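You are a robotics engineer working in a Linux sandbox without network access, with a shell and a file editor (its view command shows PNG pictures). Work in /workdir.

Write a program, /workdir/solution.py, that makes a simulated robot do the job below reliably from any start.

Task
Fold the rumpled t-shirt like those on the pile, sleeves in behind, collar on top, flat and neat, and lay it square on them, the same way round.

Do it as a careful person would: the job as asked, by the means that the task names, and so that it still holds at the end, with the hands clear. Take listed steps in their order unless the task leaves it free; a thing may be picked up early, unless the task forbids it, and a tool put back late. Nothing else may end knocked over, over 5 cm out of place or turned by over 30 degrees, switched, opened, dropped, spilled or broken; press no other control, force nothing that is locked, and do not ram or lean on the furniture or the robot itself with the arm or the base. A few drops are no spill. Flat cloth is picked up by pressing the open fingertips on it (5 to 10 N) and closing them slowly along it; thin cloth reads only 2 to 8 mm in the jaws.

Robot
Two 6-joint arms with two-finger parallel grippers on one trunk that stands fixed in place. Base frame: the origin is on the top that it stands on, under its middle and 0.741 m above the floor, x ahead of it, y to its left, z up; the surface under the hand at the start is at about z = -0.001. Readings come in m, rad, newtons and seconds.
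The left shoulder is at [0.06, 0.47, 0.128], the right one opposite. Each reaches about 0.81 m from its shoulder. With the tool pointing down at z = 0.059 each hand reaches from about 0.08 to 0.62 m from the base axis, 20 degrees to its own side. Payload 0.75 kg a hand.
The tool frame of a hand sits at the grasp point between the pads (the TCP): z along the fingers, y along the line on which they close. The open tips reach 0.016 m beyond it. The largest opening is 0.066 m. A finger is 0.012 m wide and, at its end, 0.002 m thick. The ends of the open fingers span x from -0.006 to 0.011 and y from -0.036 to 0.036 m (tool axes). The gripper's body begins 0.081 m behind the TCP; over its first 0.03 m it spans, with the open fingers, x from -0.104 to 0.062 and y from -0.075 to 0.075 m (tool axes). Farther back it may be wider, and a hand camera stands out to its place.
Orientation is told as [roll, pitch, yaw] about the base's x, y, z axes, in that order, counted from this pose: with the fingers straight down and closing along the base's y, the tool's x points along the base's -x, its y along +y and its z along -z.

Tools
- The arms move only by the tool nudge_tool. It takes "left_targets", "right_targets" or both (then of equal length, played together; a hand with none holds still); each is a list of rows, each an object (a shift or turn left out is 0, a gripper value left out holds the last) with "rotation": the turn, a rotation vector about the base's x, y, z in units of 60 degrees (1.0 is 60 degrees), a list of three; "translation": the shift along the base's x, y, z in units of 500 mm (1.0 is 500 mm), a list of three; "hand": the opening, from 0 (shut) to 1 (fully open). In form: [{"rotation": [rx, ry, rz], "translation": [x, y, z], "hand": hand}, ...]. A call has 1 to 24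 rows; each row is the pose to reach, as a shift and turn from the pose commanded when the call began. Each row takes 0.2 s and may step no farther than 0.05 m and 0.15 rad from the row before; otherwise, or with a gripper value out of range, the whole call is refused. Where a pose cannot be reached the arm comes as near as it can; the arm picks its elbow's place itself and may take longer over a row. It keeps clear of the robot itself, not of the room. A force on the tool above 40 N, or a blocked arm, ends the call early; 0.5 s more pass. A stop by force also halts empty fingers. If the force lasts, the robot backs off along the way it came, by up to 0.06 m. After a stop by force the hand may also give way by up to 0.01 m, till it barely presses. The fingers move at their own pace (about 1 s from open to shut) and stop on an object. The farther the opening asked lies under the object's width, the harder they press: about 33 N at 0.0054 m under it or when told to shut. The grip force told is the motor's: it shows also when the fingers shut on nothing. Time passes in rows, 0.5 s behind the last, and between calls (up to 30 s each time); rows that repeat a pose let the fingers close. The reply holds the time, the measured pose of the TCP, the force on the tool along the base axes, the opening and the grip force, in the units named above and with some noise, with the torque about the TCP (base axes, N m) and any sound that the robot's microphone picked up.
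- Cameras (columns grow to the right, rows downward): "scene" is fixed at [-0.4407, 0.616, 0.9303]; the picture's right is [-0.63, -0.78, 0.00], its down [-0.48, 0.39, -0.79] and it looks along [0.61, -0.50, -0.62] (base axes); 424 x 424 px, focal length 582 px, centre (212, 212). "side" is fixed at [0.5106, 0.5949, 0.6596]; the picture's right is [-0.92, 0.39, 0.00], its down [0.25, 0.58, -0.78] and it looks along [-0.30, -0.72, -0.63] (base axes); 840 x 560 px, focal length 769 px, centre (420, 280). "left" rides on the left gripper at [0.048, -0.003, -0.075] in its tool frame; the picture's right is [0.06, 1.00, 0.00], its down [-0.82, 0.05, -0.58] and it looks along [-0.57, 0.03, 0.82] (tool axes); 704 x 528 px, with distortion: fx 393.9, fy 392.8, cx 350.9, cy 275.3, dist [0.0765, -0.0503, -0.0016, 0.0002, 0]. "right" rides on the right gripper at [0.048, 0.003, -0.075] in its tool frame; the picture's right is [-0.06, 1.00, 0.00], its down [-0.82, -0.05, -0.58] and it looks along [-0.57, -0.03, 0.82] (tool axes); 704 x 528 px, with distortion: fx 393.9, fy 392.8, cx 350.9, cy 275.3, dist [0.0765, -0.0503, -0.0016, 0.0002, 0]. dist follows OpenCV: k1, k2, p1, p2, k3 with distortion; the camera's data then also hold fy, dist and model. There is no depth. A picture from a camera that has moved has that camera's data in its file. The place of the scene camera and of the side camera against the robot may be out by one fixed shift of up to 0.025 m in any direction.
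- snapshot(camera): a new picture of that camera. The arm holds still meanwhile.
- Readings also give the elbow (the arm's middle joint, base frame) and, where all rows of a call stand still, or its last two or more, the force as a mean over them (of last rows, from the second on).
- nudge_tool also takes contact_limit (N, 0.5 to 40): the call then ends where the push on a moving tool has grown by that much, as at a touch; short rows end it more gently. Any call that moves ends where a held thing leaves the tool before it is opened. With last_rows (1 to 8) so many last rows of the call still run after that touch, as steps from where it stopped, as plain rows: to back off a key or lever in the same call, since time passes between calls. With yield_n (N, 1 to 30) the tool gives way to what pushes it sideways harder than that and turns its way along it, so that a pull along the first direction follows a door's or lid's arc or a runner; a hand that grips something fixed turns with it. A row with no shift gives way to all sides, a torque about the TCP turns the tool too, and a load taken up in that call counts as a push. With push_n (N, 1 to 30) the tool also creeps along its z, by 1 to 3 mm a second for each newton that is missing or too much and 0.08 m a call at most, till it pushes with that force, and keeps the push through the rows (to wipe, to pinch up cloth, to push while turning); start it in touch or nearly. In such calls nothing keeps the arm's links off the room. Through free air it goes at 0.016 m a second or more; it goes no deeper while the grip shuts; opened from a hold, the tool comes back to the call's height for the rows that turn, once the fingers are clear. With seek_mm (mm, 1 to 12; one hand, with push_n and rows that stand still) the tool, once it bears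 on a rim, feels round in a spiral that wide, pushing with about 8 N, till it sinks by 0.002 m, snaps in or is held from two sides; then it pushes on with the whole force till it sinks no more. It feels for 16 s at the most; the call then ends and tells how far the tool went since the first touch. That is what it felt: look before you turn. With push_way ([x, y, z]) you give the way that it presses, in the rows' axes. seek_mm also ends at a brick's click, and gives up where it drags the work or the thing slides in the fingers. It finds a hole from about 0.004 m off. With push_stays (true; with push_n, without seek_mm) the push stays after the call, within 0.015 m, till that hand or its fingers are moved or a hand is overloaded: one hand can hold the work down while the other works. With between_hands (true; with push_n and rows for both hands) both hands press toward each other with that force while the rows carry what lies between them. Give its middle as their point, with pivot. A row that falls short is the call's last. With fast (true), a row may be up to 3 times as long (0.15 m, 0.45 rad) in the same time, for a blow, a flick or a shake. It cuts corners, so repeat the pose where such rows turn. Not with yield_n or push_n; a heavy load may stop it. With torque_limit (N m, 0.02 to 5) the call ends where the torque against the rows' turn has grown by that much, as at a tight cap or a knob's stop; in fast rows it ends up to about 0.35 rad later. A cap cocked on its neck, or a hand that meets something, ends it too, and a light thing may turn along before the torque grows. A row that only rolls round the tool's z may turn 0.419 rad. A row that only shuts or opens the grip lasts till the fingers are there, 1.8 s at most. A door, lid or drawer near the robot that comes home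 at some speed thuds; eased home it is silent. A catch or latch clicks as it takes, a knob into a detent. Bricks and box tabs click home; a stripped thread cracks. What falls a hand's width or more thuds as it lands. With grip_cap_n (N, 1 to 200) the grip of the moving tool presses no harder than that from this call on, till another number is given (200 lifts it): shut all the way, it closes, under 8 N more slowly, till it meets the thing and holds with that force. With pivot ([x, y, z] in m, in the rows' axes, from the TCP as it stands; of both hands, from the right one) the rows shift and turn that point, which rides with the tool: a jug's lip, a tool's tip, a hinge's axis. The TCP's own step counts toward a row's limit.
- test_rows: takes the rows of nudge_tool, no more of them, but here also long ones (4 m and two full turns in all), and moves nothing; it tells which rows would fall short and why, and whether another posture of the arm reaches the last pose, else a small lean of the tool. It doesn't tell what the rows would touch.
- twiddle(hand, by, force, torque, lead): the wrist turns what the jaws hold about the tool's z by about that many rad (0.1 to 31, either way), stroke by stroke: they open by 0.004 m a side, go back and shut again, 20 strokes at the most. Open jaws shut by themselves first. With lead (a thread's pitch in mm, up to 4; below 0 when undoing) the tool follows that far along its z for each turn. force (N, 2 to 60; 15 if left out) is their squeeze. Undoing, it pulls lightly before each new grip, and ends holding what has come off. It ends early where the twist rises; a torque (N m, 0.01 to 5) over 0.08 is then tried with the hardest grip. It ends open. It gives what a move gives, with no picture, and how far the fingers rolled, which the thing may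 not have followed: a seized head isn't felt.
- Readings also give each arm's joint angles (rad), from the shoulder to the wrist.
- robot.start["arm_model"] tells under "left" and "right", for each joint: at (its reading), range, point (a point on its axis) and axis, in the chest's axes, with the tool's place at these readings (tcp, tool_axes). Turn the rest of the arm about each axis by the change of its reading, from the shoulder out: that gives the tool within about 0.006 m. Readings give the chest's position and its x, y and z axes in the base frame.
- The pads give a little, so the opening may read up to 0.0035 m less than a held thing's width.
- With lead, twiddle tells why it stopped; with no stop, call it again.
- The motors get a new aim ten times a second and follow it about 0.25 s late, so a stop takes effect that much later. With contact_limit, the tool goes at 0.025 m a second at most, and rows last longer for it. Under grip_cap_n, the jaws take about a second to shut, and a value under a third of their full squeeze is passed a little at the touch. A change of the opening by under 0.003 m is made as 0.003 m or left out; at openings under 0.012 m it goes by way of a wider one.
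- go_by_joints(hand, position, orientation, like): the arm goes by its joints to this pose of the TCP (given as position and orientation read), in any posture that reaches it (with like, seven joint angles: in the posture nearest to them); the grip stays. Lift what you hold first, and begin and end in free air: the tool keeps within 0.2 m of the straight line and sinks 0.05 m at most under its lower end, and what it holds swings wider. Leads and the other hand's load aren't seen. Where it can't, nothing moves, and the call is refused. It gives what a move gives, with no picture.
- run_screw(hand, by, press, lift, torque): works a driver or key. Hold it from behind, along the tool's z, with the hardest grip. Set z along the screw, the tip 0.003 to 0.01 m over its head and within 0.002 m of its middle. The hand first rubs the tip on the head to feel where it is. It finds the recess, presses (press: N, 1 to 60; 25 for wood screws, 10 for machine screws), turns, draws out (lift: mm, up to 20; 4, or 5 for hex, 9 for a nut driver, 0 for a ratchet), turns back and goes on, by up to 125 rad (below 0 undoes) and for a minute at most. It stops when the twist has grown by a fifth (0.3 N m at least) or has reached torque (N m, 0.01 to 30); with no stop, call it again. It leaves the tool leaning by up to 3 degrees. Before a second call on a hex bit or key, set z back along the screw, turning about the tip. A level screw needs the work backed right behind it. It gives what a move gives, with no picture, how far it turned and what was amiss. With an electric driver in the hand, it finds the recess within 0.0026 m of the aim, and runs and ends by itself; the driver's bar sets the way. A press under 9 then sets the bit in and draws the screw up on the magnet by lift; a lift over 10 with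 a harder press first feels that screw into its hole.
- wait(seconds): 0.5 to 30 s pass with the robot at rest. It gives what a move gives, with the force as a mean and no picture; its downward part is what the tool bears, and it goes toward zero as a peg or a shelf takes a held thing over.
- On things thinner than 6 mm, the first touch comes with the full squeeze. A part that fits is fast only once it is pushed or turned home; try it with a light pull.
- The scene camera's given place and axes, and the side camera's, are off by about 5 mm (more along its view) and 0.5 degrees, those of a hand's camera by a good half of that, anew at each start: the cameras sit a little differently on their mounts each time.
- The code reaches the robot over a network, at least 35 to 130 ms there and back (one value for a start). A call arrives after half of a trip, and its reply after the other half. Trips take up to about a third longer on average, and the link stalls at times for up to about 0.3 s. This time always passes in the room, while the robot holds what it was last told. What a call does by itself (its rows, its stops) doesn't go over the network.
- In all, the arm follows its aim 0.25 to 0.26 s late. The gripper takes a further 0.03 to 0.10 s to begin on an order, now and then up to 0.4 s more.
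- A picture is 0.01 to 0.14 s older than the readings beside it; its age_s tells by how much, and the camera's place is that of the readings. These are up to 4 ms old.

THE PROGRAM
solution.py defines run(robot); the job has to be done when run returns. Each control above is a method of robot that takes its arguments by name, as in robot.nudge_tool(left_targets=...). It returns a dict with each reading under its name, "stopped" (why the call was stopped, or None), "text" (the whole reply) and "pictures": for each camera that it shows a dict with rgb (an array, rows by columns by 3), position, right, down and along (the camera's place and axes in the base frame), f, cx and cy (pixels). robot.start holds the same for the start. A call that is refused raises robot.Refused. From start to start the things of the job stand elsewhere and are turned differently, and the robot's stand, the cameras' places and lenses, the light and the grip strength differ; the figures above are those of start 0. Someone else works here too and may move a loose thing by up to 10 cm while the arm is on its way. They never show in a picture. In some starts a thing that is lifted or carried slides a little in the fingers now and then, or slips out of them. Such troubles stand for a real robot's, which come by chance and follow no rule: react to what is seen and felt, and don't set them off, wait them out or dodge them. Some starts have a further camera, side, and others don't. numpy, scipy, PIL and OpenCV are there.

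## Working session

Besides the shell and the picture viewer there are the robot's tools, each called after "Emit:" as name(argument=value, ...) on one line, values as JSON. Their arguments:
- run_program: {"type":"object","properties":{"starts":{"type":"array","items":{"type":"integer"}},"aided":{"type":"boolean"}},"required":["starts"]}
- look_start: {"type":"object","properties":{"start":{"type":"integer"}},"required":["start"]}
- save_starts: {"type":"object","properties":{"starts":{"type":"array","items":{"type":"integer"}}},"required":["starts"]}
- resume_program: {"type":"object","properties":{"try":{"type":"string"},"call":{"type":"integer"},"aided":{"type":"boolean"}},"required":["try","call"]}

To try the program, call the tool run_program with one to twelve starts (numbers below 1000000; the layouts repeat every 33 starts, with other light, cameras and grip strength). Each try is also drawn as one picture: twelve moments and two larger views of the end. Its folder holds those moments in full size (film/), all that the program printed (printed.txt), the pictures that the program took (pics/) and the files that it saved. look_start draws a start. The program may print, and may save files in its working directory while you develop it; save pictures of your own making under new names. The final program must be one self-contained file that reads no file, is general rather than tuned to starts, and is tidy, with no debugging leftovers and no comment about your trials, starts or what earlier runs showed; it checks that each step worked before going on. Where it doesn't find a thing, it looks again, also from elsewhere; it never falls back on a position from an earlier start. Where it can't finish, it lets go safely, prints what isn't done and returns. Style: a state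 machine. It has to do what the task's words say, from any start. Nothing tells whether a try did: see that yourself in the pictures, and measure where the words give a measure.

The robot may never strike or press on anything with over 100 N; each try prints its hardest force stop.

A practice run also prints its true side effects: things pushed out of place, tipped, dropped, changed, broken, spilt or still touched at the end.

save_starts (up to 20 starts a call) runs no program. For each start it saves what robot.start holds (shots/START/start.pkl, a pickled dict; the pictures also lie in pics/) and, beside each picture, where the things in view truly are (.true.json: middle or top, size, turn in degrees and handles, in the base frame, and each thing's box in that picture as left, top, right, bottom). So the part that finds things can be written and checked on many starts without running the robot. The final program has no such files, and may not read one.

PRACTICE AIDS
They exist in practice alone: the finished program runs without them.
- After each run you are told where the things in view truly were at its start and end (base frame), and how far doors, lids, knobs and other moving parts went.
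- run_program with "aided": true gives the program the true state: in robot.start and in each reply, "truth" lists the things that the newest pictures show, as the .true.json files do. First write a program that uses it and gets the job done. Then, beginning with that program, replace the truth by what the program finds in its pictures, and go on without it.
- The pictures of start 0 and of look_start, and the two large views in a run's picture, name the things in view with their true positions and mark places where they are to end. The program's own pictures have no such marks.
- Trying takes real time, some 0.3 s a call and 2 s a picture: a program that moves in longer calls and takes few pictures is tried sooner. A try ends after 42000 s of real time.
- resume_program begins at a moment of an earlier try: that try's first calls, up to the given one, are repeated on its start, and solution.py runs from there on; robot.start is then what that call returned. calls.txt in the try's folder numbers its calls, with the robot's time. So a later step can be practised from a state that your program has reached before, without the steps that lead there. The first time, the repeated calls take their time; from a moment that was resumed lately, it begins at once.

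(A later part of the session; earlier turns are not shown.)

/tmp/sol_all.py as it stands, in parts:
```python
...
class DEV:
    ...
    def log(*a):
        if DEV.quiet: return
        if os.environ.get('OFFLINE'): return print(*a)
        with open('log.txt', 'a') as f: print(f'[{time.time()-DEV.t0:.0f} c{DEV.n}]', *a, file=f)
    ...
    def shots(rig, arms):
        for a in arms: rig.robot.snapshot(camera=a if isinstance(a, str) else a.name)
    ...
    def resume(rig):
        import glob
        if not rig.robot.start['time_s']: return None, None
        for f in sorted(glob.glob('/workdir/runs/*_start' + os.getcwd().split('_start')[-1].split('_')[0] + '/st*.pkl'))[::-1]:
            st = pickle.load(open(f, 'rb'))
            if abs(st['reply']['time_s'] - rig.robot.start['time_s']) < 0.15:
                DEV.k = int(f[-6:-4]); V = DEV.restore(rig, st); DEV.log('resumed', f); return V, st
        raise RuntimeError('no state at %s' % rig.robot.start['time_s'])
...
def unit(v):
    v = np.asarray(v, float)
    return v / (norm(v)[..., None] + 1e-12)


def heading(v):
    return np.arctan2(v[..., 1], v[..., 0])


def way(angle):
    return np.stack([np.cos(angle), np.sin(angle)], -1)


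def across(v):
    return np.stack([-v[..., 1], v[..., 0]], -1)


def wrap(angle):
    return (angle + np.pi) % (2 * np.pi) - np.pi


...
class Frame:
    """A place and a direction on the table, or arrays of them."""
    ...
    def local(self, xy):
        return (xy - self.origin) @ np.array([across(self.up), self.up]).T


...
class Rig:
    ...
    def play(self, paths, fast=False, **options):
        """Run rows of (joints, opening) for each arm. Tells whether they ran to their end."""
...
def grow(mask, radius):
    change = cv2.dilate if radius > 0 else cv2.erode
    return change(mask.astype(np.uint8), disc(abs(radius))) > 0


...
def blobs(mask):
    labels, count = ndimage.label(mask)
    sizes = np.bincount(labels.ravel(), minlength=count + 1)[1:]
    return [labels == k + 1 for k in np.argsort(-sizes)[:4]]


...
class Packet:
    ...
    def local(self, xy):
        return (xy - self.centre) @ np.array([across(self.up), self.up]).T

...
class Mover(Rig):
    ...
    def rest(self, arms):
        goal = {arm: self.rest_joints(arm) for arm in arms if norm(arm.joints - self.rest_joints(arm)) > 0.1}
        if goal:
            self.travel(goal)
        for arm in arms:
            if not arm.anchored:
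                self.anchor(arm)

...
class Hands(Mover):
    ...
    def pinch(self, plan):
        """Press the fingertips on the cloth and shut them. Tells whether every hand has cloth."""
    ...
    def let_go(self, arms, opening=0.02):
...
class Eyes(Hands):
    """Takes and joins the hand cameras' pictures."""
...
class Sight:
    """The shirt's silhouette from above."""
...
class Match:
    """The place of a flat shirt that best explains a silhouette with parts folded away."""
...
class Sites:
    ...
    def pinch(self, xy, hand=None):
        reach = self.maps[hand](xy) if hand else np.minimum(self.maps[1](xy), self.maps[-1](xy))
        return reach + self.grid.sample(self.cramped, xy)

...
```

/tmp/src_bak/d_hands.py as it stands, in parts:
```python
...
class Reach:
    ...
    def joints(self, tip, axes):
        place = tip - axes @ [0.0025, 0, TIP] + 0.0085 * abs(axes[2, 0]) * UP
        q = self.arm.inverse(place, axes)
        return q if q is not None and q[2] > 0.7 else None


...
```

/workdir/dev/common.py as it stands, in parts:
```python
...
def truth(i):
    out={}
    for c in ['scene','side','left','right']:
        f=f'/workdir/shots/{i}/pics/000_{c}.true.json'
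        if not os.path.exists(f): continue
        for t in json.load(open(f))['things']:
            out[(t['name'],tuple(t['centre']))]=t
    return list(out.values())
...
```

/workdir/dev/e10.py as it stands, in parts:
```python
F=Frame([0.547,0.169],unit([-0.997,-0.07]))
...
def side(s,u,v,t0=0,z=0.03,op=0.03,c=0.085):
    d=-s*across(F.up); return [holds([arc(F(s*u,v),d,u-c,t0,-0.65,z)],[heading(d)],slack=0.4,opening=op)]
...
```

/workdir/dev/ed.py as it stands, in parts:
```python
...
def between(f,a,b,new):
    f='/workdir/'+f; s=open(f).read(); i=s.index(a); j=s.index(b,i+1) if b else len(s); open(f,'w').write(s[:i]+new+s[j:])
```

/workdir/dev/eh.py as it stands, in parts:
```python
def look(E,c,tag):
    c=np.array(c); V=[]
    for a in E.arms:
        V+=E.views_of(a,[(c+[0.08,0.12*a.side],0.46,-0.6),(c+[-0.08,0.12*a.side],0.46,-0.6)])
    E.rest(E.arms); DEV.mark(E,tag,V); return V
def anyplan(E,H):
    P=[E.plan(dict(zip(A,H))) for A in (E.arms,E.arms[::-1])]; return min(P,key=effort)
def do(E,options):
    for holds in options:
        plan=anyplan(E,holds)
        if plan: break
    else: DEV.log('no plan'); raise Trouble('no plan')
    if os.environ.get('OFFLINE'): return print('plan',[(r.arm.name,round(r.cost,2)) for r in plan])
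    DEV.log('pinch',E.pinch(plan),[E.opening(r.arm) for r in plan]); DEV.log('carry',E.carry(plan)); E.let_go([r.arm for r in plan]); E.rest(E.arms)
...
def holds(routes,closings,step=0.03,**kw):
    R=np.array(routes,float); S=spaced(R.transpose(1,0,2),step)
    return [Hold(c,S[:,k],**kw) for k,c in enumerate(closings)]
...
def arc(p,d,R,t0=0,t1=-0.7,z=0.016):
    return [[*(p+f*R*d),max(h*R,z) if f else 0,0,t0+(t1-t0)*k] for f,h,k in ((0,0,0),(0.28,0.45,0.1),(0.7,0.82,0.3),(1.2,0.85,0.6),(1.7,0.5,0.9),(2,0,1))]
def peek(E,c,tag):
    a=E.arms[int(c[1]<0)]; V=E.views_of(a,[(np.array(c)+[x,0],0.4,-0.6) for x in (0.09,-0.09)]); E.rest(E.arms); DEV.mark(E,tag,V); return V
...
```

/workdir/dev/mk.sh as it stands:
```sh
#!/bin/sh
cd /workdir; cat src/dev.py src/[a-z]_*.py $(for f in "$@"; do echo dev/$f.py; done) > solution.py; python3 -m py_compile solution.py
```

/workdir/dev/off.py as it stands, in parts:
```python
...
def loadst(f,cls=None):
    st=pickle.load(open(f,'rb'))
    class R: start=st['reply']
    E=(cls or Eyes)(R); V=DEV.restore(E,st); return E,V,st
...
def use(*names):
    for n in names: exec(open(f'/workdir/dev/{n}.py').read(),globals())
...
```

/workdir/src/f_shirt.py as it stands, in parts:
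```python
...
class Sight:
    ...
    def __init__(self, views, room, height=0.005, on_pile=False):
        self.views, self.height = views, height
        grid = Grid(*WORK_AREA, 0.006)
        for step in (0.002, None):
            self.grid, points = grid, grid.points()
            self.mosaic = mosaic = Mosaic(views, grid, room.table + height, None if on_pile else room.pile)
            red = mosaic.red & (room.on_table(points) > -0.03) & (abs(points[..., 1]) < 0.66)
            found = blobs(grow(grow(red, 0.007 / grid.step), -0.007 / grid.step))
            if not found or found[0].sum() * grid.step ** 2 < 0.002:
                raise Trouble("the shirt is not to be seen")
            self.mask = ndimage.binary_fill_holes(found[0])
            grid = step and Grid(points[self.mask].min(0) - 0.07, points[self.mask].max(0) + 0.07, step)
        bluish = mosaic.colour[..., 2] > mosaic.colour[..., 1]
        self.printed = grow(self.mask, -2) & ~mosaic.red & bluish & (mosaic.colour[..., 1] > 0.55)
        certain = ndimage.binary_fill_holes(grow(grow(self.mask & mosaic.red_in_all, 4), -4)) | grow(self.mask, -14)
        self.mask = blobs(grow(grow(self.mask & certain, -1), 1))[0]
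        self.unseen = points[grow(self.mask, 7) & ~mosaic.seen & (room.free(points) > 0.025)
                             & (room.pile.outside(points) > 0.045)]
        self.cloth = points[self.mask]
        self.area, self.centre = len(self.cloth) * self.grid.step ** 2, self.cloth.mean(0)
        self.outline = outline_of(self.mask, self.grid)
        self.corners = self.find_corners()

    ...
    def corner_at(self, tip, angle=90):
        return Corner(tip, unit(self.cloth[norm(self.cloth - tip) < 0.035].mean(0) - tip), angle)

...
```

View /workdir/pics/m.png

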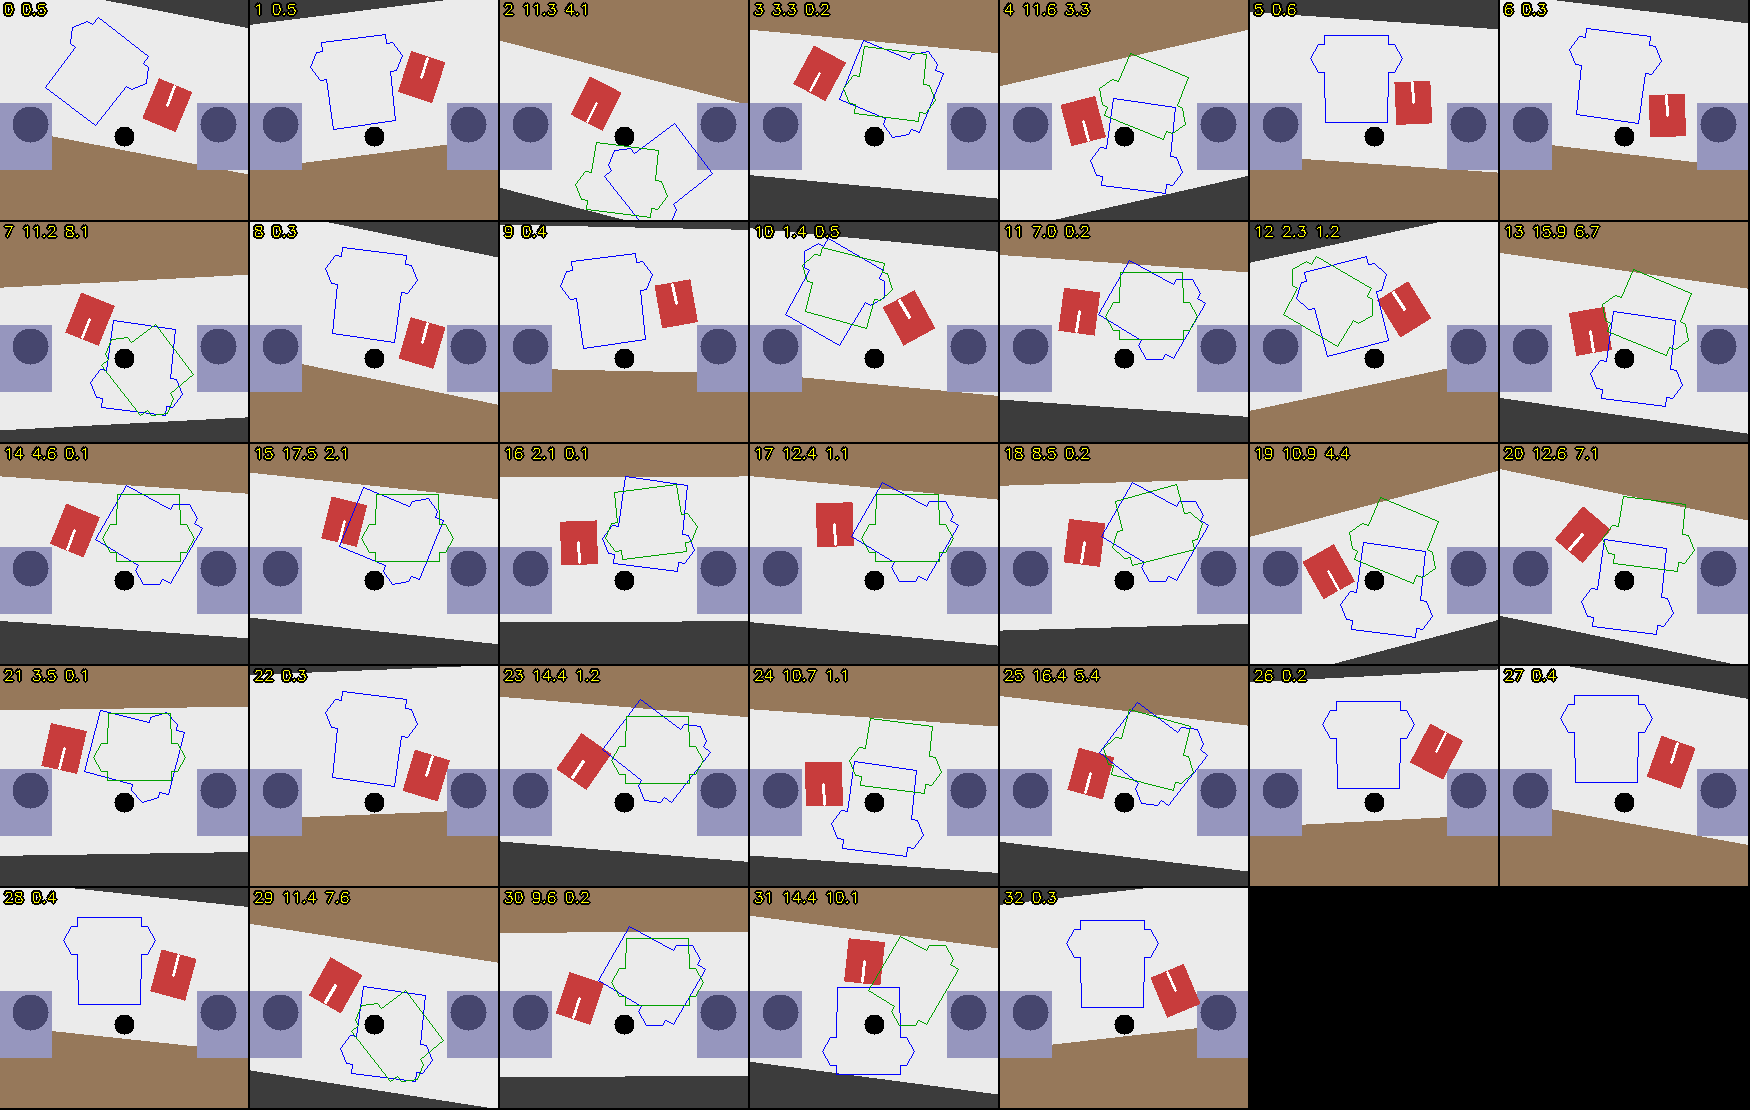

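```bash
cd /workdir/dev; cat > e11.py <<'E'
def waist(E,V):
    S=Sight(V,E.room); M=Match(S); F=M.frame; L=F.local(S.outline); g=0.2
    top=np.median(L[(abs(abs(L[:,0])-0.1)<0.05)&(L[:,1]>0.25),1]); R=[]
    for s in (1,-1):
        u=np.median(L[(abs(L[:,1]-g)<0.01)&(s*L[:,0]>0),0]); DEV.log('edge',u,top); r=top-g; u-=s*0.012
        R.append([[*F(u,v),z,0,t] for v,z,t in ((g,0,0),(g+0.2*r,0.55*r,0),(g+0.6*r,0.85*r,0),(top+0.1*r,0.92*r,-0.2),(top+0.65*r,0.7*r,-0.5),(top+r,0.025,-0.8))])
    return [holds(R,[heading(F.up)]*2,slack=0.3,opening=0.03)],F(0,top)
@DEV.guard
def run(robot):
    E=Eyes(robot); V,_=DEV.resume(E)
    for a in E.arms: a.anchored=True
    H,c=waist(E,V); do(E,H); look(E,c,'waist')
E
python3 - <<'E'
from off import *
import off
use('eh','e11')
for s in (28,8,9,6):
    E,V,st=loadst(f'../runs/011_start{s}/st03.pkl'); print(st['n'],[a.joints for a in E.arms]); off.do(E,off.waist(E,V)[0])
E
./mk.sh eh e11; cat show.py
```

```text
93 [array([-0.405, -0.431,  1.954,  0.   ,  1.618,  0.   ]), array([ 0.405, -0.431,  1.954,  0.   ,  1.618,  0.   ])]
edge 0.16302147942860573 0.3187073267189081
edge -0.15885216586494805 0.3187073267189081
plan [('right', np.float64(2.32)), ('left', np.float64(1.13))]
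93 [array([-0.405, -0.431,  1.954,  0.   ,  1.618,  0.   ]), array([ 0.405, -0.431,  1.954,  0.   ,  1.618,  0.   ])]
edge 0.16333540268850721 0.31630226909523845
edge -0.1604672252656798 0.31630226909523845
plan [('right', np.float64(2.57)), ('left', np.float64(0.86))]
93 [array([-0.405, -0.431,  1.954,  0.   ,  1.618,  0.   ]), array([ 0.405, -0.431,  1.954,  0.   ,  1.618,  0.   ])]
edge 0.1619528349384668 0.3173790366233387
edge -0.15941001248190298 0.3173790366233387
plan [('right', np.float64(2.11)), ('left', np.float64(1.29))]
93 [array([-0.405, -0.431,  1.954,  0.   ,  1.618,  0.   ]), array([ 0.405, -0.431,  1.954,  0.   ,  1.618,  0.   ])]
edge 0.15208624892116362 0.2791893782453937
edge -0.16275307208020612 0.2791893782453937
plan [('right', np.float64(2.17)), ('left', np.float64(0.83))]
from off import *
# show.py cols halfsize pixels files...
cols,half,n=int(sys.argv[1]),float(sys.argv[2]),int(sys.argv[3]); ims=[]
for f in sys.argv[4:]:
    E,V,st=loadst(f)
    if not V: continue
    g=Grid(*WORK_AREA,0.006); m=Mosaic(V,g,E.room.table); P=g.points(); k=m.red&(E.room.pile.outside(P)>0.03); k=blobs(k)[0] if k.any() else k
    h=0.004
    if k.sum()<200: c=E.room.pile.centre; h=0.05
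    else: c=(P[k].max(0)+P[k].min(0))/2
    g=Grid(c-half,c+half,2*half/n); m=Mosaic(V,g,E.room.table+h); im=np.clip(m.colour*220,0,255).astype('u1'); draw_truth(im,g,st['truth'])
    ims.append(label(im,f.split('runs/')[-1].replace('_start',' s').replace('.pkl','')+' '+st['tag']))
tile(ims,cols)
```

Emit:
resume_program(try="011_start8", call=93, aided=true)

```text
start 8: the program ran to its end; ended at 241 s after 23 calls; force stops 0; side effects: none; picture: runs/033_start8/film.png
truly, at the start (base frame, m): red t-shirt middle [0.175, 0.022, 0.018], its own corners (two of the hem, then the upper outer ends) [[0.119, 0.021, -0.001], [0.181, 0.026, -0.002], [0.18, -0.048, -0.003], [0.18, 0.145, -0.002]], the middle of its top edge [0.231, 0.036, -0.002], 22% lying open; folded red t-shirt middle [0.075, -0.239, 0.027], turned -107.0 degrees; folded red t-shirt middle [0.085, -0.242, 0.006], turned -110.0 degrees
truly, at the end (base frame, m): red t-shirt middle [0.497, 0.139, 0.005], its own corners (two of the hem, then the upper outer ends) [[0.38, 0.29, -0.002], [0.396, -0.011, 0.008], [0.477, -0.094, 0.004], [0.46, 0.379, 0.002]], the middle of its top edge [0.461, 0.14, 0.025], 52% lying open; folded red t-shirt middle [0.075, -0.239, 0.027], turned -107.0 degrees; folded red t-shirt middle [0.085, -0.242, 0.006], turned -110.0 degrees
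```

```bash
cd /workdir/dev; cat ../runs/033_start8/log.txt; cut -c1-330 ../runs/033_start8/moves.txt | head -8; python3 show.py 2 0.3 500 ../runs/033_start8/st04.pkl && python3 - <<'E'
import cv2,glob,numpy as np
a=cv2.imread('/workdir/pics/m.png'); fs=sorted(glob.glob('/workdir/runs/033_start8/film/*')); print(fs)
ims=[cv2.resize(cv2.imread(f),(334,251)) for f in fs[2:8]]
cv2.imwrite('/workdir/pics/m.png',np.hstack([a[:502,:502],np.vstack([np.hstack(ims[:3]),np.hstack(ims[3:])])]))
E
```

```text
[342 c93] resumed /workdir/runs/011_start8/st03.pkl
[342 c93] edge 0.16333540268850721 0.31630226909523845
[342 c93] edge -0.1604672252656798 0.31630226909523845
[416 c101] pinch True [0.0042, 0.0031]
[443 c102] carry True
[470 c116] MARK 4 waist t 240.5
[345 c94] t 199.7 14 {} | r [ 0.357 -0.018  0.086] err [ -1.  -3. -10.] F [-8.1, -11.5, -0.7] op 0.45 0.03 0.0 | l [0.345 0.288 0.087] err [-2.  2. -1.] F [1.6, -0.1, 3.6] op 0.45 0.0298 0.1
[349 c95] t 201.4 4 {} | r [ 0.357 -0.018  0.019] err [ 0. -2. -4.] F [1.3, 0.7, 3.4] op 0.45 0.03 0.2 | l [0.345 0.288 0.02 ] err [-1.  1. -1.] F [2.3, -0.3, 4.1] op 0.45 0.0298 0.2
[363 c96] t 203.4 7 {'push_n': 5, 'push_way': [0, 0, -1]} | r [ 0.357 -0.018  0.019] err [ 0. -1. -4.] F [2.3, 2.3, 8.3] op 0.45 0.0299 0.1 | l [0.345 0.288 0.02 ] err [-0.  1. -6.] F [-1.1, 1.6, 7.9] op 0.45 0.0298 0.0
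[413 c99] t 209.3 1 {} | r [ 0.357 -0.018  0.01 ] err [-0. -1.  4.] F [-4.0, -5.7, 7.0] op 0.00 0.0042 7.6 | l [0.345 0.288 0.01 ] err [-1.  1.  4.] F [-0.6, -1.4, 7.2] op 0.00 0.0031 8.1
[443 c102] t 212.9 13 {} | r [ 0.584 -0.016  0.028] err [-7. -1. -9.] F [-14.2, -12.8, 0.8] op 0.00 0.004 7.4 | l [0.578 0.295 0.038] err [-8.  2. -4.] F [-14.0, 4.3, -0.8] op 0.00 0.0024 5.6
[453 c103] t 214.5 4 {} | r [ 0.557 -0.027  0.109] err [ -0.  -4. -29.] F [1.4, 0.4, -4.5] op 0.30 0.02 0.1 | l [0.578 0.302 0.128] err [ -4.  -2. -20.] F [-0.9, -0.4, -4.9] op 0.30 0.0204 0.0
[455 c104] t 217.9 14 {} | l [0.263 0.382 0.239] err [0. 3. 0.] F [4.5, -2.0, 3.2] op 1.00 0.066 0.0 | r [ 0.263 -0.375  0.238] err [3. 3. 1.] F [4.2, 2.2, 2.5] op 1.00 0.0656 0.0
[459 c107] t 224.4 21 {} | l [0.551 0.253 0.368] err [ -0.  -1. -11.] F [-14.8, 4.6, -9.1] op 1.00 0.066 0.1
['/workdir/runs/033_start8/film/00_0s.png', '/workdir/runs/033_start8/film/01_24s.png', '/workdir/runs/033_start8/film/02_36s.png', '/workdir/runs/033_start8/film/03_58s.png', '/workdir/runs/033_start8/film/04_72s.png', '/workdir/runs/033_start8/film/05_90s.png', '/workdir/runs/033_start8/film/06_111s.png', '/workdir/runs/033_start8/film/07_141s.png', '/workdir/runs/033_start8/film/08_161s.png', '/workdir/runs/033_start8/film/09_192s.png', '/workdir/runs/033_start8/film/10_214s.png', '/workdir/runs/033_start8/film/11_241s.png']
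```

```bash
cd /workdir/dev; python3 show.py 2 0.3 500 ../runs/033_start8/st04.pkl && python3 - <<'E'
import cv2,glob,numpy as np
a=cv2.imread('/workdir/pics/m.png'); fs=sorted(glob.glob('/workdir/runs/033_start8/film/*'))
ims=[cv2.imread(f) for f in fs[-2:]]; ims=[cv2.resize(i,(i.shape[1]*502//i.shape[0],502)) for i in ims]
cv2.imwrite('/workdir/pics/m.png',np.hstack([a[:502,:502]]+ims))
E
```

```text
(no output)
```

View /workdir/pics/m.png

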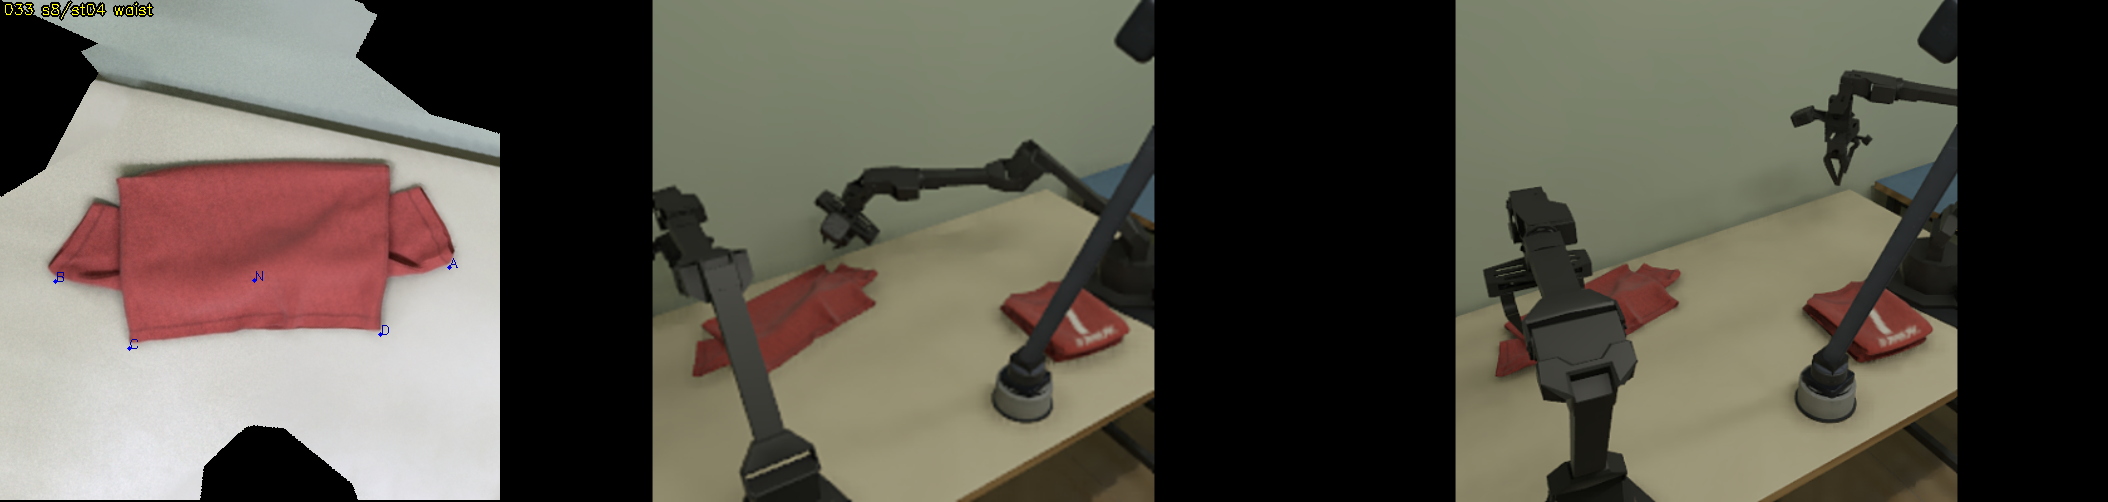

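```bash
cd /workdir/dev
python3 - <<'E'
from ed import *
print(open('ed.py').read())
E
cat > e11.py <<'E'
def waist(E,V):
    S=Sight(V,E.room); M=Match(S); F=M.frame; L=F.local(S.outline); g=0.2
    top=np.median(L[(abs(abs(L[:,0])-0.1)<0.05)&(L[:,1]>0.25),1]); R=[]
    for s in (1,-1):
        u=np.median(L[(abs(L[:,1]-g)<0.01)&(s*L[:,0]>0),0]); DEV.log('edge',u,top); r=top-g; u-=s*0.012; x=0.13
        R.append([[*F(u,v),z,0,t] for v,z,t in ((g,0,0),(g,0.2,0),(g-0.02,0.26,0),(x-0.01,0.26,0),(x-0.01,0.255,0),(x-0.01,0.25,0),(x,0.23,-0.1),(x+0.05,0.205,-0.3),(x+0.14,0.135,-0.5),(x+0.21,0.06,-0.7),(x+0.23,0.025,-0.8))])
    return [holds(R,[heading(F.up)]*2,slack=0.3,opening=0.03)],F(0,0.25)
@DEV.guard
def run(robot):
    E=Eyes(robot); V,_=DEV.resume(E)
    for a in E.arms: a.anchored=True
    H,c=waist(E,V); P=anyplan(E,H[0]); E.pinch(P)
    for a,b in ((2,-12),(-12,-7),(-7,-4),(-4,None)):
        E.play({r.arm:[(q,0.0) for q in r.joints[a:b]] for r in P}); DEV.shots(E,['scene']); DEV.log(DEV.truth['neck'],DEV.truth['own_corners'])
    E.let_go(list(E.arms)); E.rest(E.arms); look(E,c,'waist')
E
python3 - <<'E'
from off import *
import off
use('eh','e11')
for s in (28,8):
    E,V,st=loadst(f'../runs/011_start{s}/st03.pkl'); off.do(E,off.waist(E,V)[0])
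E
./mk.sh eh e11; cat sc.py
```

```text
def sub(f,a,b):
    f='/workdir/'+f; s=open(f).read(); assert s.count(a)==1,(f,a,s.count(a)); open(f,'w').write(s.replace(a,b))
def between(f,a,b,new):
    f='/workdir/'+f; s=open(f).read(); i=s.index(a); j=s.index(b,i+1) if b else len(s); open(f,'w').write(s[:i]+new+s[j:])

edge 0.16302147942860573 0.3187073267189081
edge -0.15885216586494805 0.3187073267189081
plan [('right', np.float64(1.33)), ('left', np.float64(0.23))]
edge 0.16333540268850721 0.31630226909523845
edge -0.1604672252656798 0.31630226909523845
plan [('right', np.float64(1.47)), ('left', np.float64(0.2))]
from off import *
ims=[]
for n in sys.argv[1:]:
    d=glob.glob(f'../runs/{n}_*')[0]
    ims+=[cv2.resize(cv2.imread(f)[150:330,205:385,::-1],(300,300),interpolation=cv2.INTER_CUBIC) for f in sorted(glob.glob(d+'/pics/*scene.png'))]
    E,V,st=loadst(sorted(glob.glob(d+'/st*.pkl'))[-1]); Q=E.room.pile; g=Grid(Q.centre-0.17,Q.centre+0.17,0.34/300); im=np.clip(Mosaic(V,g,0.05).colour*220,0,255).astype('u1'); draw_truth(im,g,st['truth'])
    cv2.polylines(im,[np.array([px(g,Frame(Q.centre,Q.up)(a*0.0945,b*0.1145)) for a,b in ((1,1),(1,-1),(-1,-1),(-1,1))])],True,(0,160,0)); ims.append(label(im,st['truth']['top_z']))
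tile(ims,6)
```

Emit:
resume_program(try="011_start8", call=93, aided=true)

```text
start 8: the program ran to its end; ended at 245 s after 30 calls; force stops 0; side effects: none; picture: runs/034_start8/film.png
truly, at the start (base frame, m): red t-shirt middle [0.175, 0.022, 0.018], its own corners (two of the hem, then the upper outer ends) [[0.119, 0.021, -0.001], [0.181, 0.026, -0.002], [0.18, -0.048, -0.003], [0.18, 0.145, -0.002]], the middle of its top edge [0.231, 0.036, -0.002], 22% lying open; folded red t-shirt middle [0.075, -0.239, 0.027], turned -107.0 degrees; folded red t-shirt middle [0.085, -0.242, 0.006], turned -110.0 degrees
truly, at the end (base frame, m): red t-shirt middle [0.416, 0.132, 0.004], its own corners (two of the hem, then the upper outer ends) [[0.307, 0.287, 0.001], [0.327, -0.03, 0.007], [0.43, -0.073, -0.001], [0.352, 0.318, 0.016]], the middle of its top edge [0.305, 0.126, 0.002], 50% lying open; folded red t-shirt middle [0.075, -0.239, 0.027], turned -107.0 degrees; folded red t-shirt middle [0.085, -0.242, 0.006], turned -110.0 degrees
```

Emit:
resume_program(try="011_start9", call=93, aided=true)

```text
start 9: the program ran to its end; ended at 245 s after 30 calls; force stops 0; side effects: none; picture: runs/035_start9/film.png
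truly, at the start (base frame, m): red t-shirt middle [0.259, 0.078, 0.018], its own corners (two of the hem, then the upper outer ends) [[0.206, 0.06, 0.0], [0.263, 0.083, -0.002], [0.284, 0.012, -0.002], [0.227, 0.197, -0.002]], the middle of its top edge [0.308, 0.107, -0.002], 22% lying open; folded red t-shirt middle [0.279, -0.26, 0.028], turned -80.0 degrees; folded red t-shirt middle [0.29, -0.248, 0.007], turned -83.0 degrees
truly, at the end (base frame, m): red t-shirt middle [0.427, 0.126, 0.005], its own corners (two of the hem, then the upper outer ends) [[0.32, 0.274, -0.001], [0.347, -0.025, 0.008], [0.451, -0.077, 0.001], [0.423, 0.316, -0.002]], the middle of its top edge [0.305, 0.12, 0.002], 50% lying open; folded red t-shirt middle [0.279, -0.26, 0.028], turned -80.0 degrees; folded red t-shirt middle [0.29, -0.248, 0.007], turned -83.0 degrees
```

```bash
cd /workdir/dev; cat ../runs/034_start8/log.txt ../runs/035_start9/log.txt | grep '\[\['; python3 show.py 2 0.28 450 ../runs/034_start8/st04.pkl ../runs/035_start9/st04.pkl && python3 - <<'E'
import cv2,glob,numpy as np
a=cv2.imread('/workdir/pics/m.png'); R=[]
for d in ('034_start8','035_start9'):
    R.append(np.hstack([cv2.resize(cv2.imread(f)[100:340,20:260],(226,226)) for f in sorted(glob.glob(f'/workdir/runs/{d}/pics/*scene.png'))[-4:]]))
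cv2.imwrite('/workdir/pics/m.png',np.vstack([a]+R))
E
```

```text
[96 c103] [0.288, 0.131, 0.007] [[0.231, 0.277, 0.04], [0.271, -0.024, 0.036], [0.279, -0.052, 0.073], [0.255, 0.312, 0.073]]
[107 c105] [0.309, 0.134, -0.002] [[0.295, 0.268, 0.0], [0.312, -0.018, 0.001], [0.415, -0.065, -0.002], [0.339, 0.319, 0.0]]
[115 c107] [0.308, 0.134, -0.002] [[0.297, 0.287, -0.001], [0.306, -0.02, 0.006], [0.417, -0.065, -0.002], [0.346, 0.319, 0.015]]
[127 c109] [0.305, 0.126, 0.002] [[0.308, 0.287, 0.001], [0.328, -0.03, 0.006], [0.43, -0.073, 0.0], [0.352, 0.318, 0.016]]
[453 c103] [0.294, 0.126, 0.008] [[0.236, 0.265, 0.037], [0.271, -0.023, 0.04], [0.28, -0.051, 0.088], [0.244, 0.295, 0.071]]
[462 c105] [0.285, 0.125, -0.002] [[0.285, 0.277, -0.002], [0.327, -0.011, -0.002], [0.424, -0.063, 0.011], [0.412, 0.318, -0.002]]
[472 c107] [0.288, 0.125, -0.002] [[0.296, 0.273, -0.002], [0.328, -0.012, 0.0], [0.427, -0.062, 0.003], [0.415, 0.314, -0.002]]
[483 c109] [0.305, 0.12, 0.003] [[0.319, 0.275, -0.001], [0.347, -0.025, 0.008], [0.451, -0.077, 0.002], [0.422, 0.316, -0.002]]
```

View /workdir/pics/m.png

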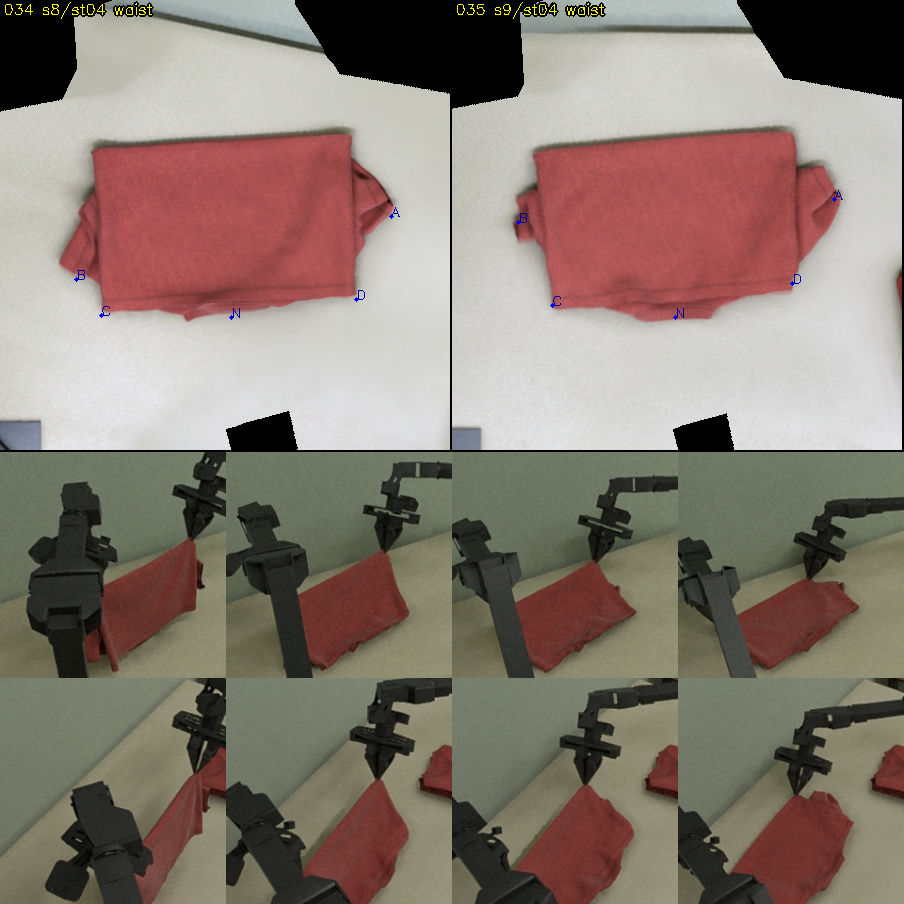

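```bash
cd /workdir/dev
python3 - <<'E'
from ed import *
between('src/f_shirt.py','        bluish = mosaic','        self.unseen','''        green, blue = (cv2.GaussianBlur(mosaic.colour[..., k], (0, 0), 1.0) for k in (1, 2))
        whitish = ~mosaic.red & (green > 0.55) & grow(grow(self.mask, 14), -15)
        self.printed = whitish & (blue > np.where(grow(self.mask, -2), 1.0, 1.025) * green)
        self.mask = ndimage.binary_fill_holes(grow(grow(self.mask | self.printed, 3), -3))
        low = self.mask & (mosaic.red_in_all | grow(self.printed, 8))
        low = ndimage.binary_fill_holes(grow(grow(low, 4), -4)) | grow(self.mask, -14)
        self.raised = self.mask & ~low
        self.mask = blobs(grow(grow(self.mask & low, -1), 1))[0]
''')
open('/workdir/src/f_shirt.py','a').write('''class Folded:
    """The shirt doubled over its waist: the frame stands on the middle of that fold and points to the collar."""

    def __init__(self, sight, roughly_up):
        self.sight, line = sight, sight.outline

        def edge(up):
            return line[line @ up < np.percentile(line @ up, 3) + 0.005]

        up = max(way(heading(roughly_up) + np.radians(np.arange(-40, 41))), key=lambda up: np.ptp(edge(up) @ across(up)))
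        frame = Frame(edge(up).mean(0), up)
        for _ in range(2):
            u, v = frame.local(line).T
            beside = u[(v > 0.015) & (v < 0.035)]
            ends = np.array([np.median(beside[s * (beside - beside.mean()) >= 0]) for s in (1, -1)])
            along = (v < 0.025) & (abs(u - ends.mean()) < 0.45 * np.ptp(ends))
            slope, offset = np.polyfit(u[along] - ends.mean(), v[along], 1)
            frame = Frame(frame(ends.mean(), offset), unit(frame.up - slope * across(frame.up)))
        self.frame, self.width = frame, np.ptp(ends)
        self.u, self.v = frame.local(line).T
        self.length = np.percentile(self.v, 98)

    def sleeve(self, side):
        """The outermost corner on one side."""
        return self.sight.corner_at(self.sight.outline[np.argmax(side * self.u - 0.15 * abs(self.v - 0.15))])


''')
E
cat > e12.py <<'E'
def pull(E,V):
    S=Sight(V,E.room); K=Folded(S,np.array([-1.,0])); F=K.frame; R=[]; I=[]
    for s in (1,-1):
        c=K.sleeve(s); DEV.log(K.width,K.length,F.local(c.tip)); e=F(s*0.224,0.122); I.append(heading(c.inward))
        t=wrap(heading(-s*across(F.up))-I[-1])
        R.append([[*c.grip,0,0,0],[*(0.7*c.grip+0.3*e),0.025,t/2,0],[*e,0.03,t,0.2],[*e,0.012,t,0.3]])
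    return [holds(R,I,0.02,slack=0.6,opening=0.03)],F(0,0.11)
@DEV.guard
def run(robot):
    E=Eyes(robot); V,_=DEV.resume(E)
    H,c=pull(E,V); do(E,H); V=look(E,c,'pull')
E
python3 - <<'E'
from off import *
import off
use('eh','e12')
for s in ('034_start8','035_start9'):
    E,V,st=loadst(f'../runs/{s}/st04.pkl'); print(st['n']); off.do(E,off.pull(E,V)[0])
E
./mk.sh eh e12
```

```text
123
0.3172721360623472 0.2138684786132456 [0.206 0.095]
0.3172721360623472 0.2138684786132456 [-0.207  0.141]
plan [('left', np.float64(0.05)), ('right', np.float64(0.03))]
123
0.3205850882922621 0.22180399410973461 [0.212 0.089]
0.3205850882922621 0.22180399410973461 [-0.194  0.092]
plan [('left', np.float64(0.04)), ('right', np.float64(0.03))]
```

Emit:
resume_program(try="034_start8", call=123, aided=true)

```text
start 8: the program ran to its end; ended at 285 s after 23 calls; force stops 0; side effects: none; picture: runs/036_start8/film.png
truly, at the start (base frame, m): red t-shirt middle [0.175, 0.022, 0.018], its own corners (two of the hem, then the upper outer ends) [[0.119, 0.021, -0.001], [0.181, 0.026, -0.002], [0.18, -0.048, -0.003], [0.18, 0.145, -0.002]], the middle of its top edge [0.231, 0.036, -0.002], 22% lying open; folded red t-shirt middle [0.075, -0.239, 0.027], turned -107.0 degrees; folded red t-shirt middle [0.085, -0.242, 0.006], turned -110.0 degrees
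truly, at the end (base frame, m): red t-shirt middle [0.404, 0.13, 0.004], its own corners (two of the hem, then the upper outer ends) [[0.323, 0.295, -0.001], [0.299, -0.018, 0.007], [0.396, -0.096, -0.003], [0.364, 0.352, 0.015]], the middle of its top edge [0.304, 0.137, 0.0], 50% lying open; folded red t-shirt middle [0.075, -0.239, 0.027], turned -107.0 degrees; folded red t-shirt middle [0.085, -0.242, 0.006], turned -110.0 degrees
```

Emit:
resume_program(try="035_start9", call=123, aided=true)

```text
start 9: the program ran to its end; ended at 285 s after 23 calls; force stops 0; side effects: none; picture: runs/037_start9/film.png
truly, at the start (base frame, m): red t-shirt middle [0.259, 0.078, 0.018], its own corners (two of the hem, then the upper outer ends) [[0.206, 0.06, 0.0], [0.263, 0.083, -0.002], [0.284, 0.012, -0.002], [0.227, 0.197, -0.002]], the middle of its top edge [0.308, 0.107, -0.002], 22% lying open; folded red t-shirt middle [0.279, -0.26, 0.028], turned -80.0 degrees; folded red t-shirt middle [0.29, -0.248, 0.007], turned -83.0 degrees
truly, at the end (base frame, m): red t-shirt middle [0.4, 0.118, 0.005], its own corners (two of the hem, then the upper outer ends) [[0.297, 0.272, -0.001], [0.321, -0.036, 0.009], [0.417, -0.107, -0.002], [0.389, 0.345, -0.002]], the middle of its top edge [0.285, 0.112, 0.002], 50% lying open; folded red t-shirt middle [0.279, -0.26, 0.028], turned -80.0 degrees; folded red t-shirt middle [0.29, -0.248, 0.007], turned -83.0 degrees
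```

```bash
cd /workdir/dev; cat ../runs/03[67]_*/log.txt; python3 show.py 2 0.28 450 ../runs/03[67]_*/st05.pkl
```

```text
[157 c123] resumed /workdir/runs/034_start8/st04.pkl
[157 c123] 0.3172721360623472 0.2138684786132456 [0.206 0.095]
[157 c123] 0.3172721360623472 0.2138684786132456 [-0.207  0.141]
[207 c131] pinch True [0.0031, 0.0035]
[226 c132] carry True
[266 c146] MARK 5 pull t 285.2
[149 c123] resumed /workdir/runs/035_start9/st04.pkl
[149 c123] 0.3205850882922621 0.22180399410973461 [0.212 0.089]
[149 c123] 0.3205850882922621 0.22180399410973461 [-0.194  0.092]
[197 c131] pinch True [0.0029, 0.003]
[215 c132] carry True
[243 c146] MARK 5 pull t 284.6
```

View /workdir/pics/m.png

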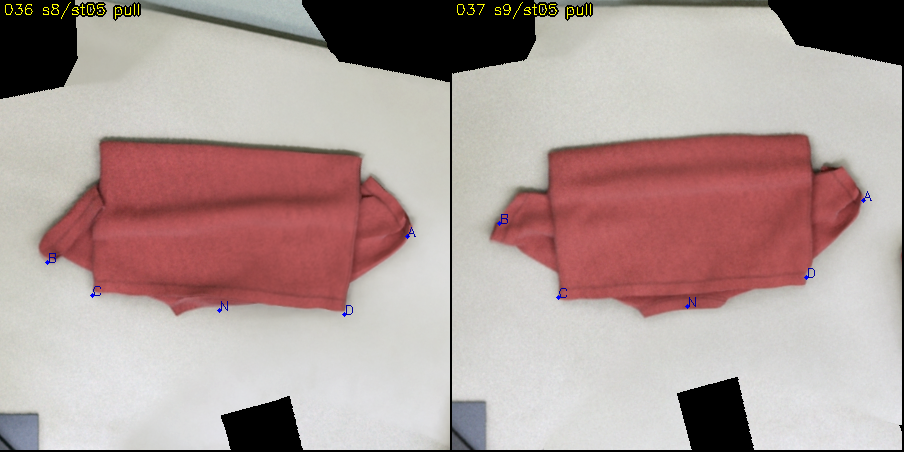

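```bash
cd /workdir/dev; cat > e13.py <<'E'
def side(E,V,s,first):
    S=Sight(V,E.room); K=Folded(S,np.array([-1.,0])); F=K.frame; c=K.sleeve(s); u,v=F.local(c.grip); d=-s*across(F.up)
    crease=0.085 if first else 0.178-K.width/2
    DEV.log(K.width,K.length,u,v)
    return [holds([arc(c.grip,d,s*u-crease,0,-0.65,0.03 if first else 0.035)],[heading(d)],slack=0.4,opening=0.03)],F(0,0.11)
@DEV.guard
def run(robot):
    E=Eyes(robot); V,_=DEV.resume(E)
    H,c=side(E,V,1,True); do(E,H); V=look(E,c,'side1')
    H,c=side(E,V,-1,False); do(E,H); V=peek(E,c,'side2')
E
python3 - <<'E'
from off import *
import off
use('eh','e13')
for s in ('036_start8','037_start9'):
    E,V,st=loadst(f'../runs/{s}/st05.pkl'); print(st['n']); off.do(E,off.side(E,V,1,True)[0])
E
./mk.sh eh e13
```

```text
146
0.32985705876570875 0.2022570889830756 0.21273402051877666 0.08529119622451396
plan [('left', np.float64(1.05))]
146
0.3228203824748811 0.20903453212946127 0.21017975508721165 0.0882520802587619
plan [('left', np.float64(1.39))]
```

Emit:
resume_program(try="036_start8", call=146, aided=true)

```text
start 8: the program ran to its end; ended at 352 s after 35 calls; force stops 0; side effects: none; picture: runs/038_start8/film.png
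truly, at the start (base frame, m): red t-shirt middle [0.175, 0.022, 0.018], its own corners (two of the hem, then the upper outer ends) [[0.119, 0.021, -0.001], [0.181, 0.026, -0.002], [0.18, -0.048, -0.003], [0.18, 0.145, -0.002]], the middle of its top edge [0.231, 0.036, -0.002], 22% lying open; folded red t-shirt middle [0.075, -0.239, 0.027], turned -107.0 degrees; folded red t-shirt middle [0.085, -0.242, 0.006], turned -110.0 degrees
truly, at the end (base frame, m): red t-shirt middle [0.403, 0.134, 0.011], its own corners (two of the hem, then the upper outer ends) [[0.312, 0.189, 0.014], [0.301, 0.075, 0.026], [0.408, 0.169, 0.013], [0.359, 0.1, 0.031]], the middle of its top edge [0.297, 0.139, -0.002], 25% lying open; folded red t-shirt middle [0.075, -0.239, 0.027], turned -107.0 degrees; folded red t-shirt middle [0.085, -0.242, 0.006], turned -110.0 degrees
```

Emit:
resume_program(try="037_start9", call=146, aided=true)

```text
start 9: the program ran to its end; ended at 358 s after 35 calls; force stops 0; side effects: none; picture: runs/039_start9/film.png
truly, at the start (base frame, m): red t-shirt middle [0.259, 0.078, 0.018], its own corners (two of the hem, then the upper outer ends) [[0.206, 0.06, 0.0], [0.263, 0.083, -0.002], [0.284, 0.012, -0.002], [0.227, 0.197, -0.002]], the middle of its top edge [0.308, 0.107, -0.002], 22% lying open; folded red t-shirt middle [0.279, -0.26, 0.028], turned -80.0 degrees; folded red t-shirt middle [0.29, -0.248, 0.007], turned -83.0 degrees
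truly, at the end (base frame, m): red t-shirt middle [0.402, 0.13, 0.011], its own corners (two of the hem, then the upper outer ends) [[0.306, 0.174, 0.011], [0.316, 0.064, 0.018], [0.395, 0.158, 0.008], [0.412, 0.125, 0.023]], the middle of its top edge [0.284, 0.111, -0.002], 27% lying open; folded red t-shirt middle [0.279, -0.26, 0.028], turned -80.0 degrees; folded red t-shirt middle [0.29, -0.248, 0.007], turned -83.0 degrees
```

```bash
cd /workdir/dev; cat ../runs/03[89]_*/log.txt; python3 show.py 4 0.22 360 ../runs/03[89]_*/st0[67].pkl
```

```text
[87 c146] resumed /workdir/runs/036_start8/st05.pkl
[88 c146] 0.32985705876570875 0.2022570889830756 0.21273402051877666 0.08529119622451396
[120 c152] pinch True [0.003]
[148 c153] carry True
[177 c166] MARK 6 side1 t 321.2
[177 c166] 0.23231004607971045 0.21366197818876628 -0.1761120077954504 0.13557368948674448
[215 c172] pinch True [0.0034]
[242 c173] carry True
[274 c181] MARK 7 side2 t 352.1
[80 c146] resumed /workdir/runs/037_start9/st05.pkl
[80 c146] 0.3228203824748811 0.20903453212946127 0.21017975508721165 0.0882520802587619
[149 c152] pinch True [0.0045]
[169 c153] carry True
[193 c166] MARK 6 side1 t 328.9
[193 c166] 0.221077175598276 0.22220050759999918 -0.18225229571511928 0.09405421714678053
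[225 c172] pinch True [0.003]
[249 c173] carry True
[267 c181] MARK 7 side2 t 358.2
```

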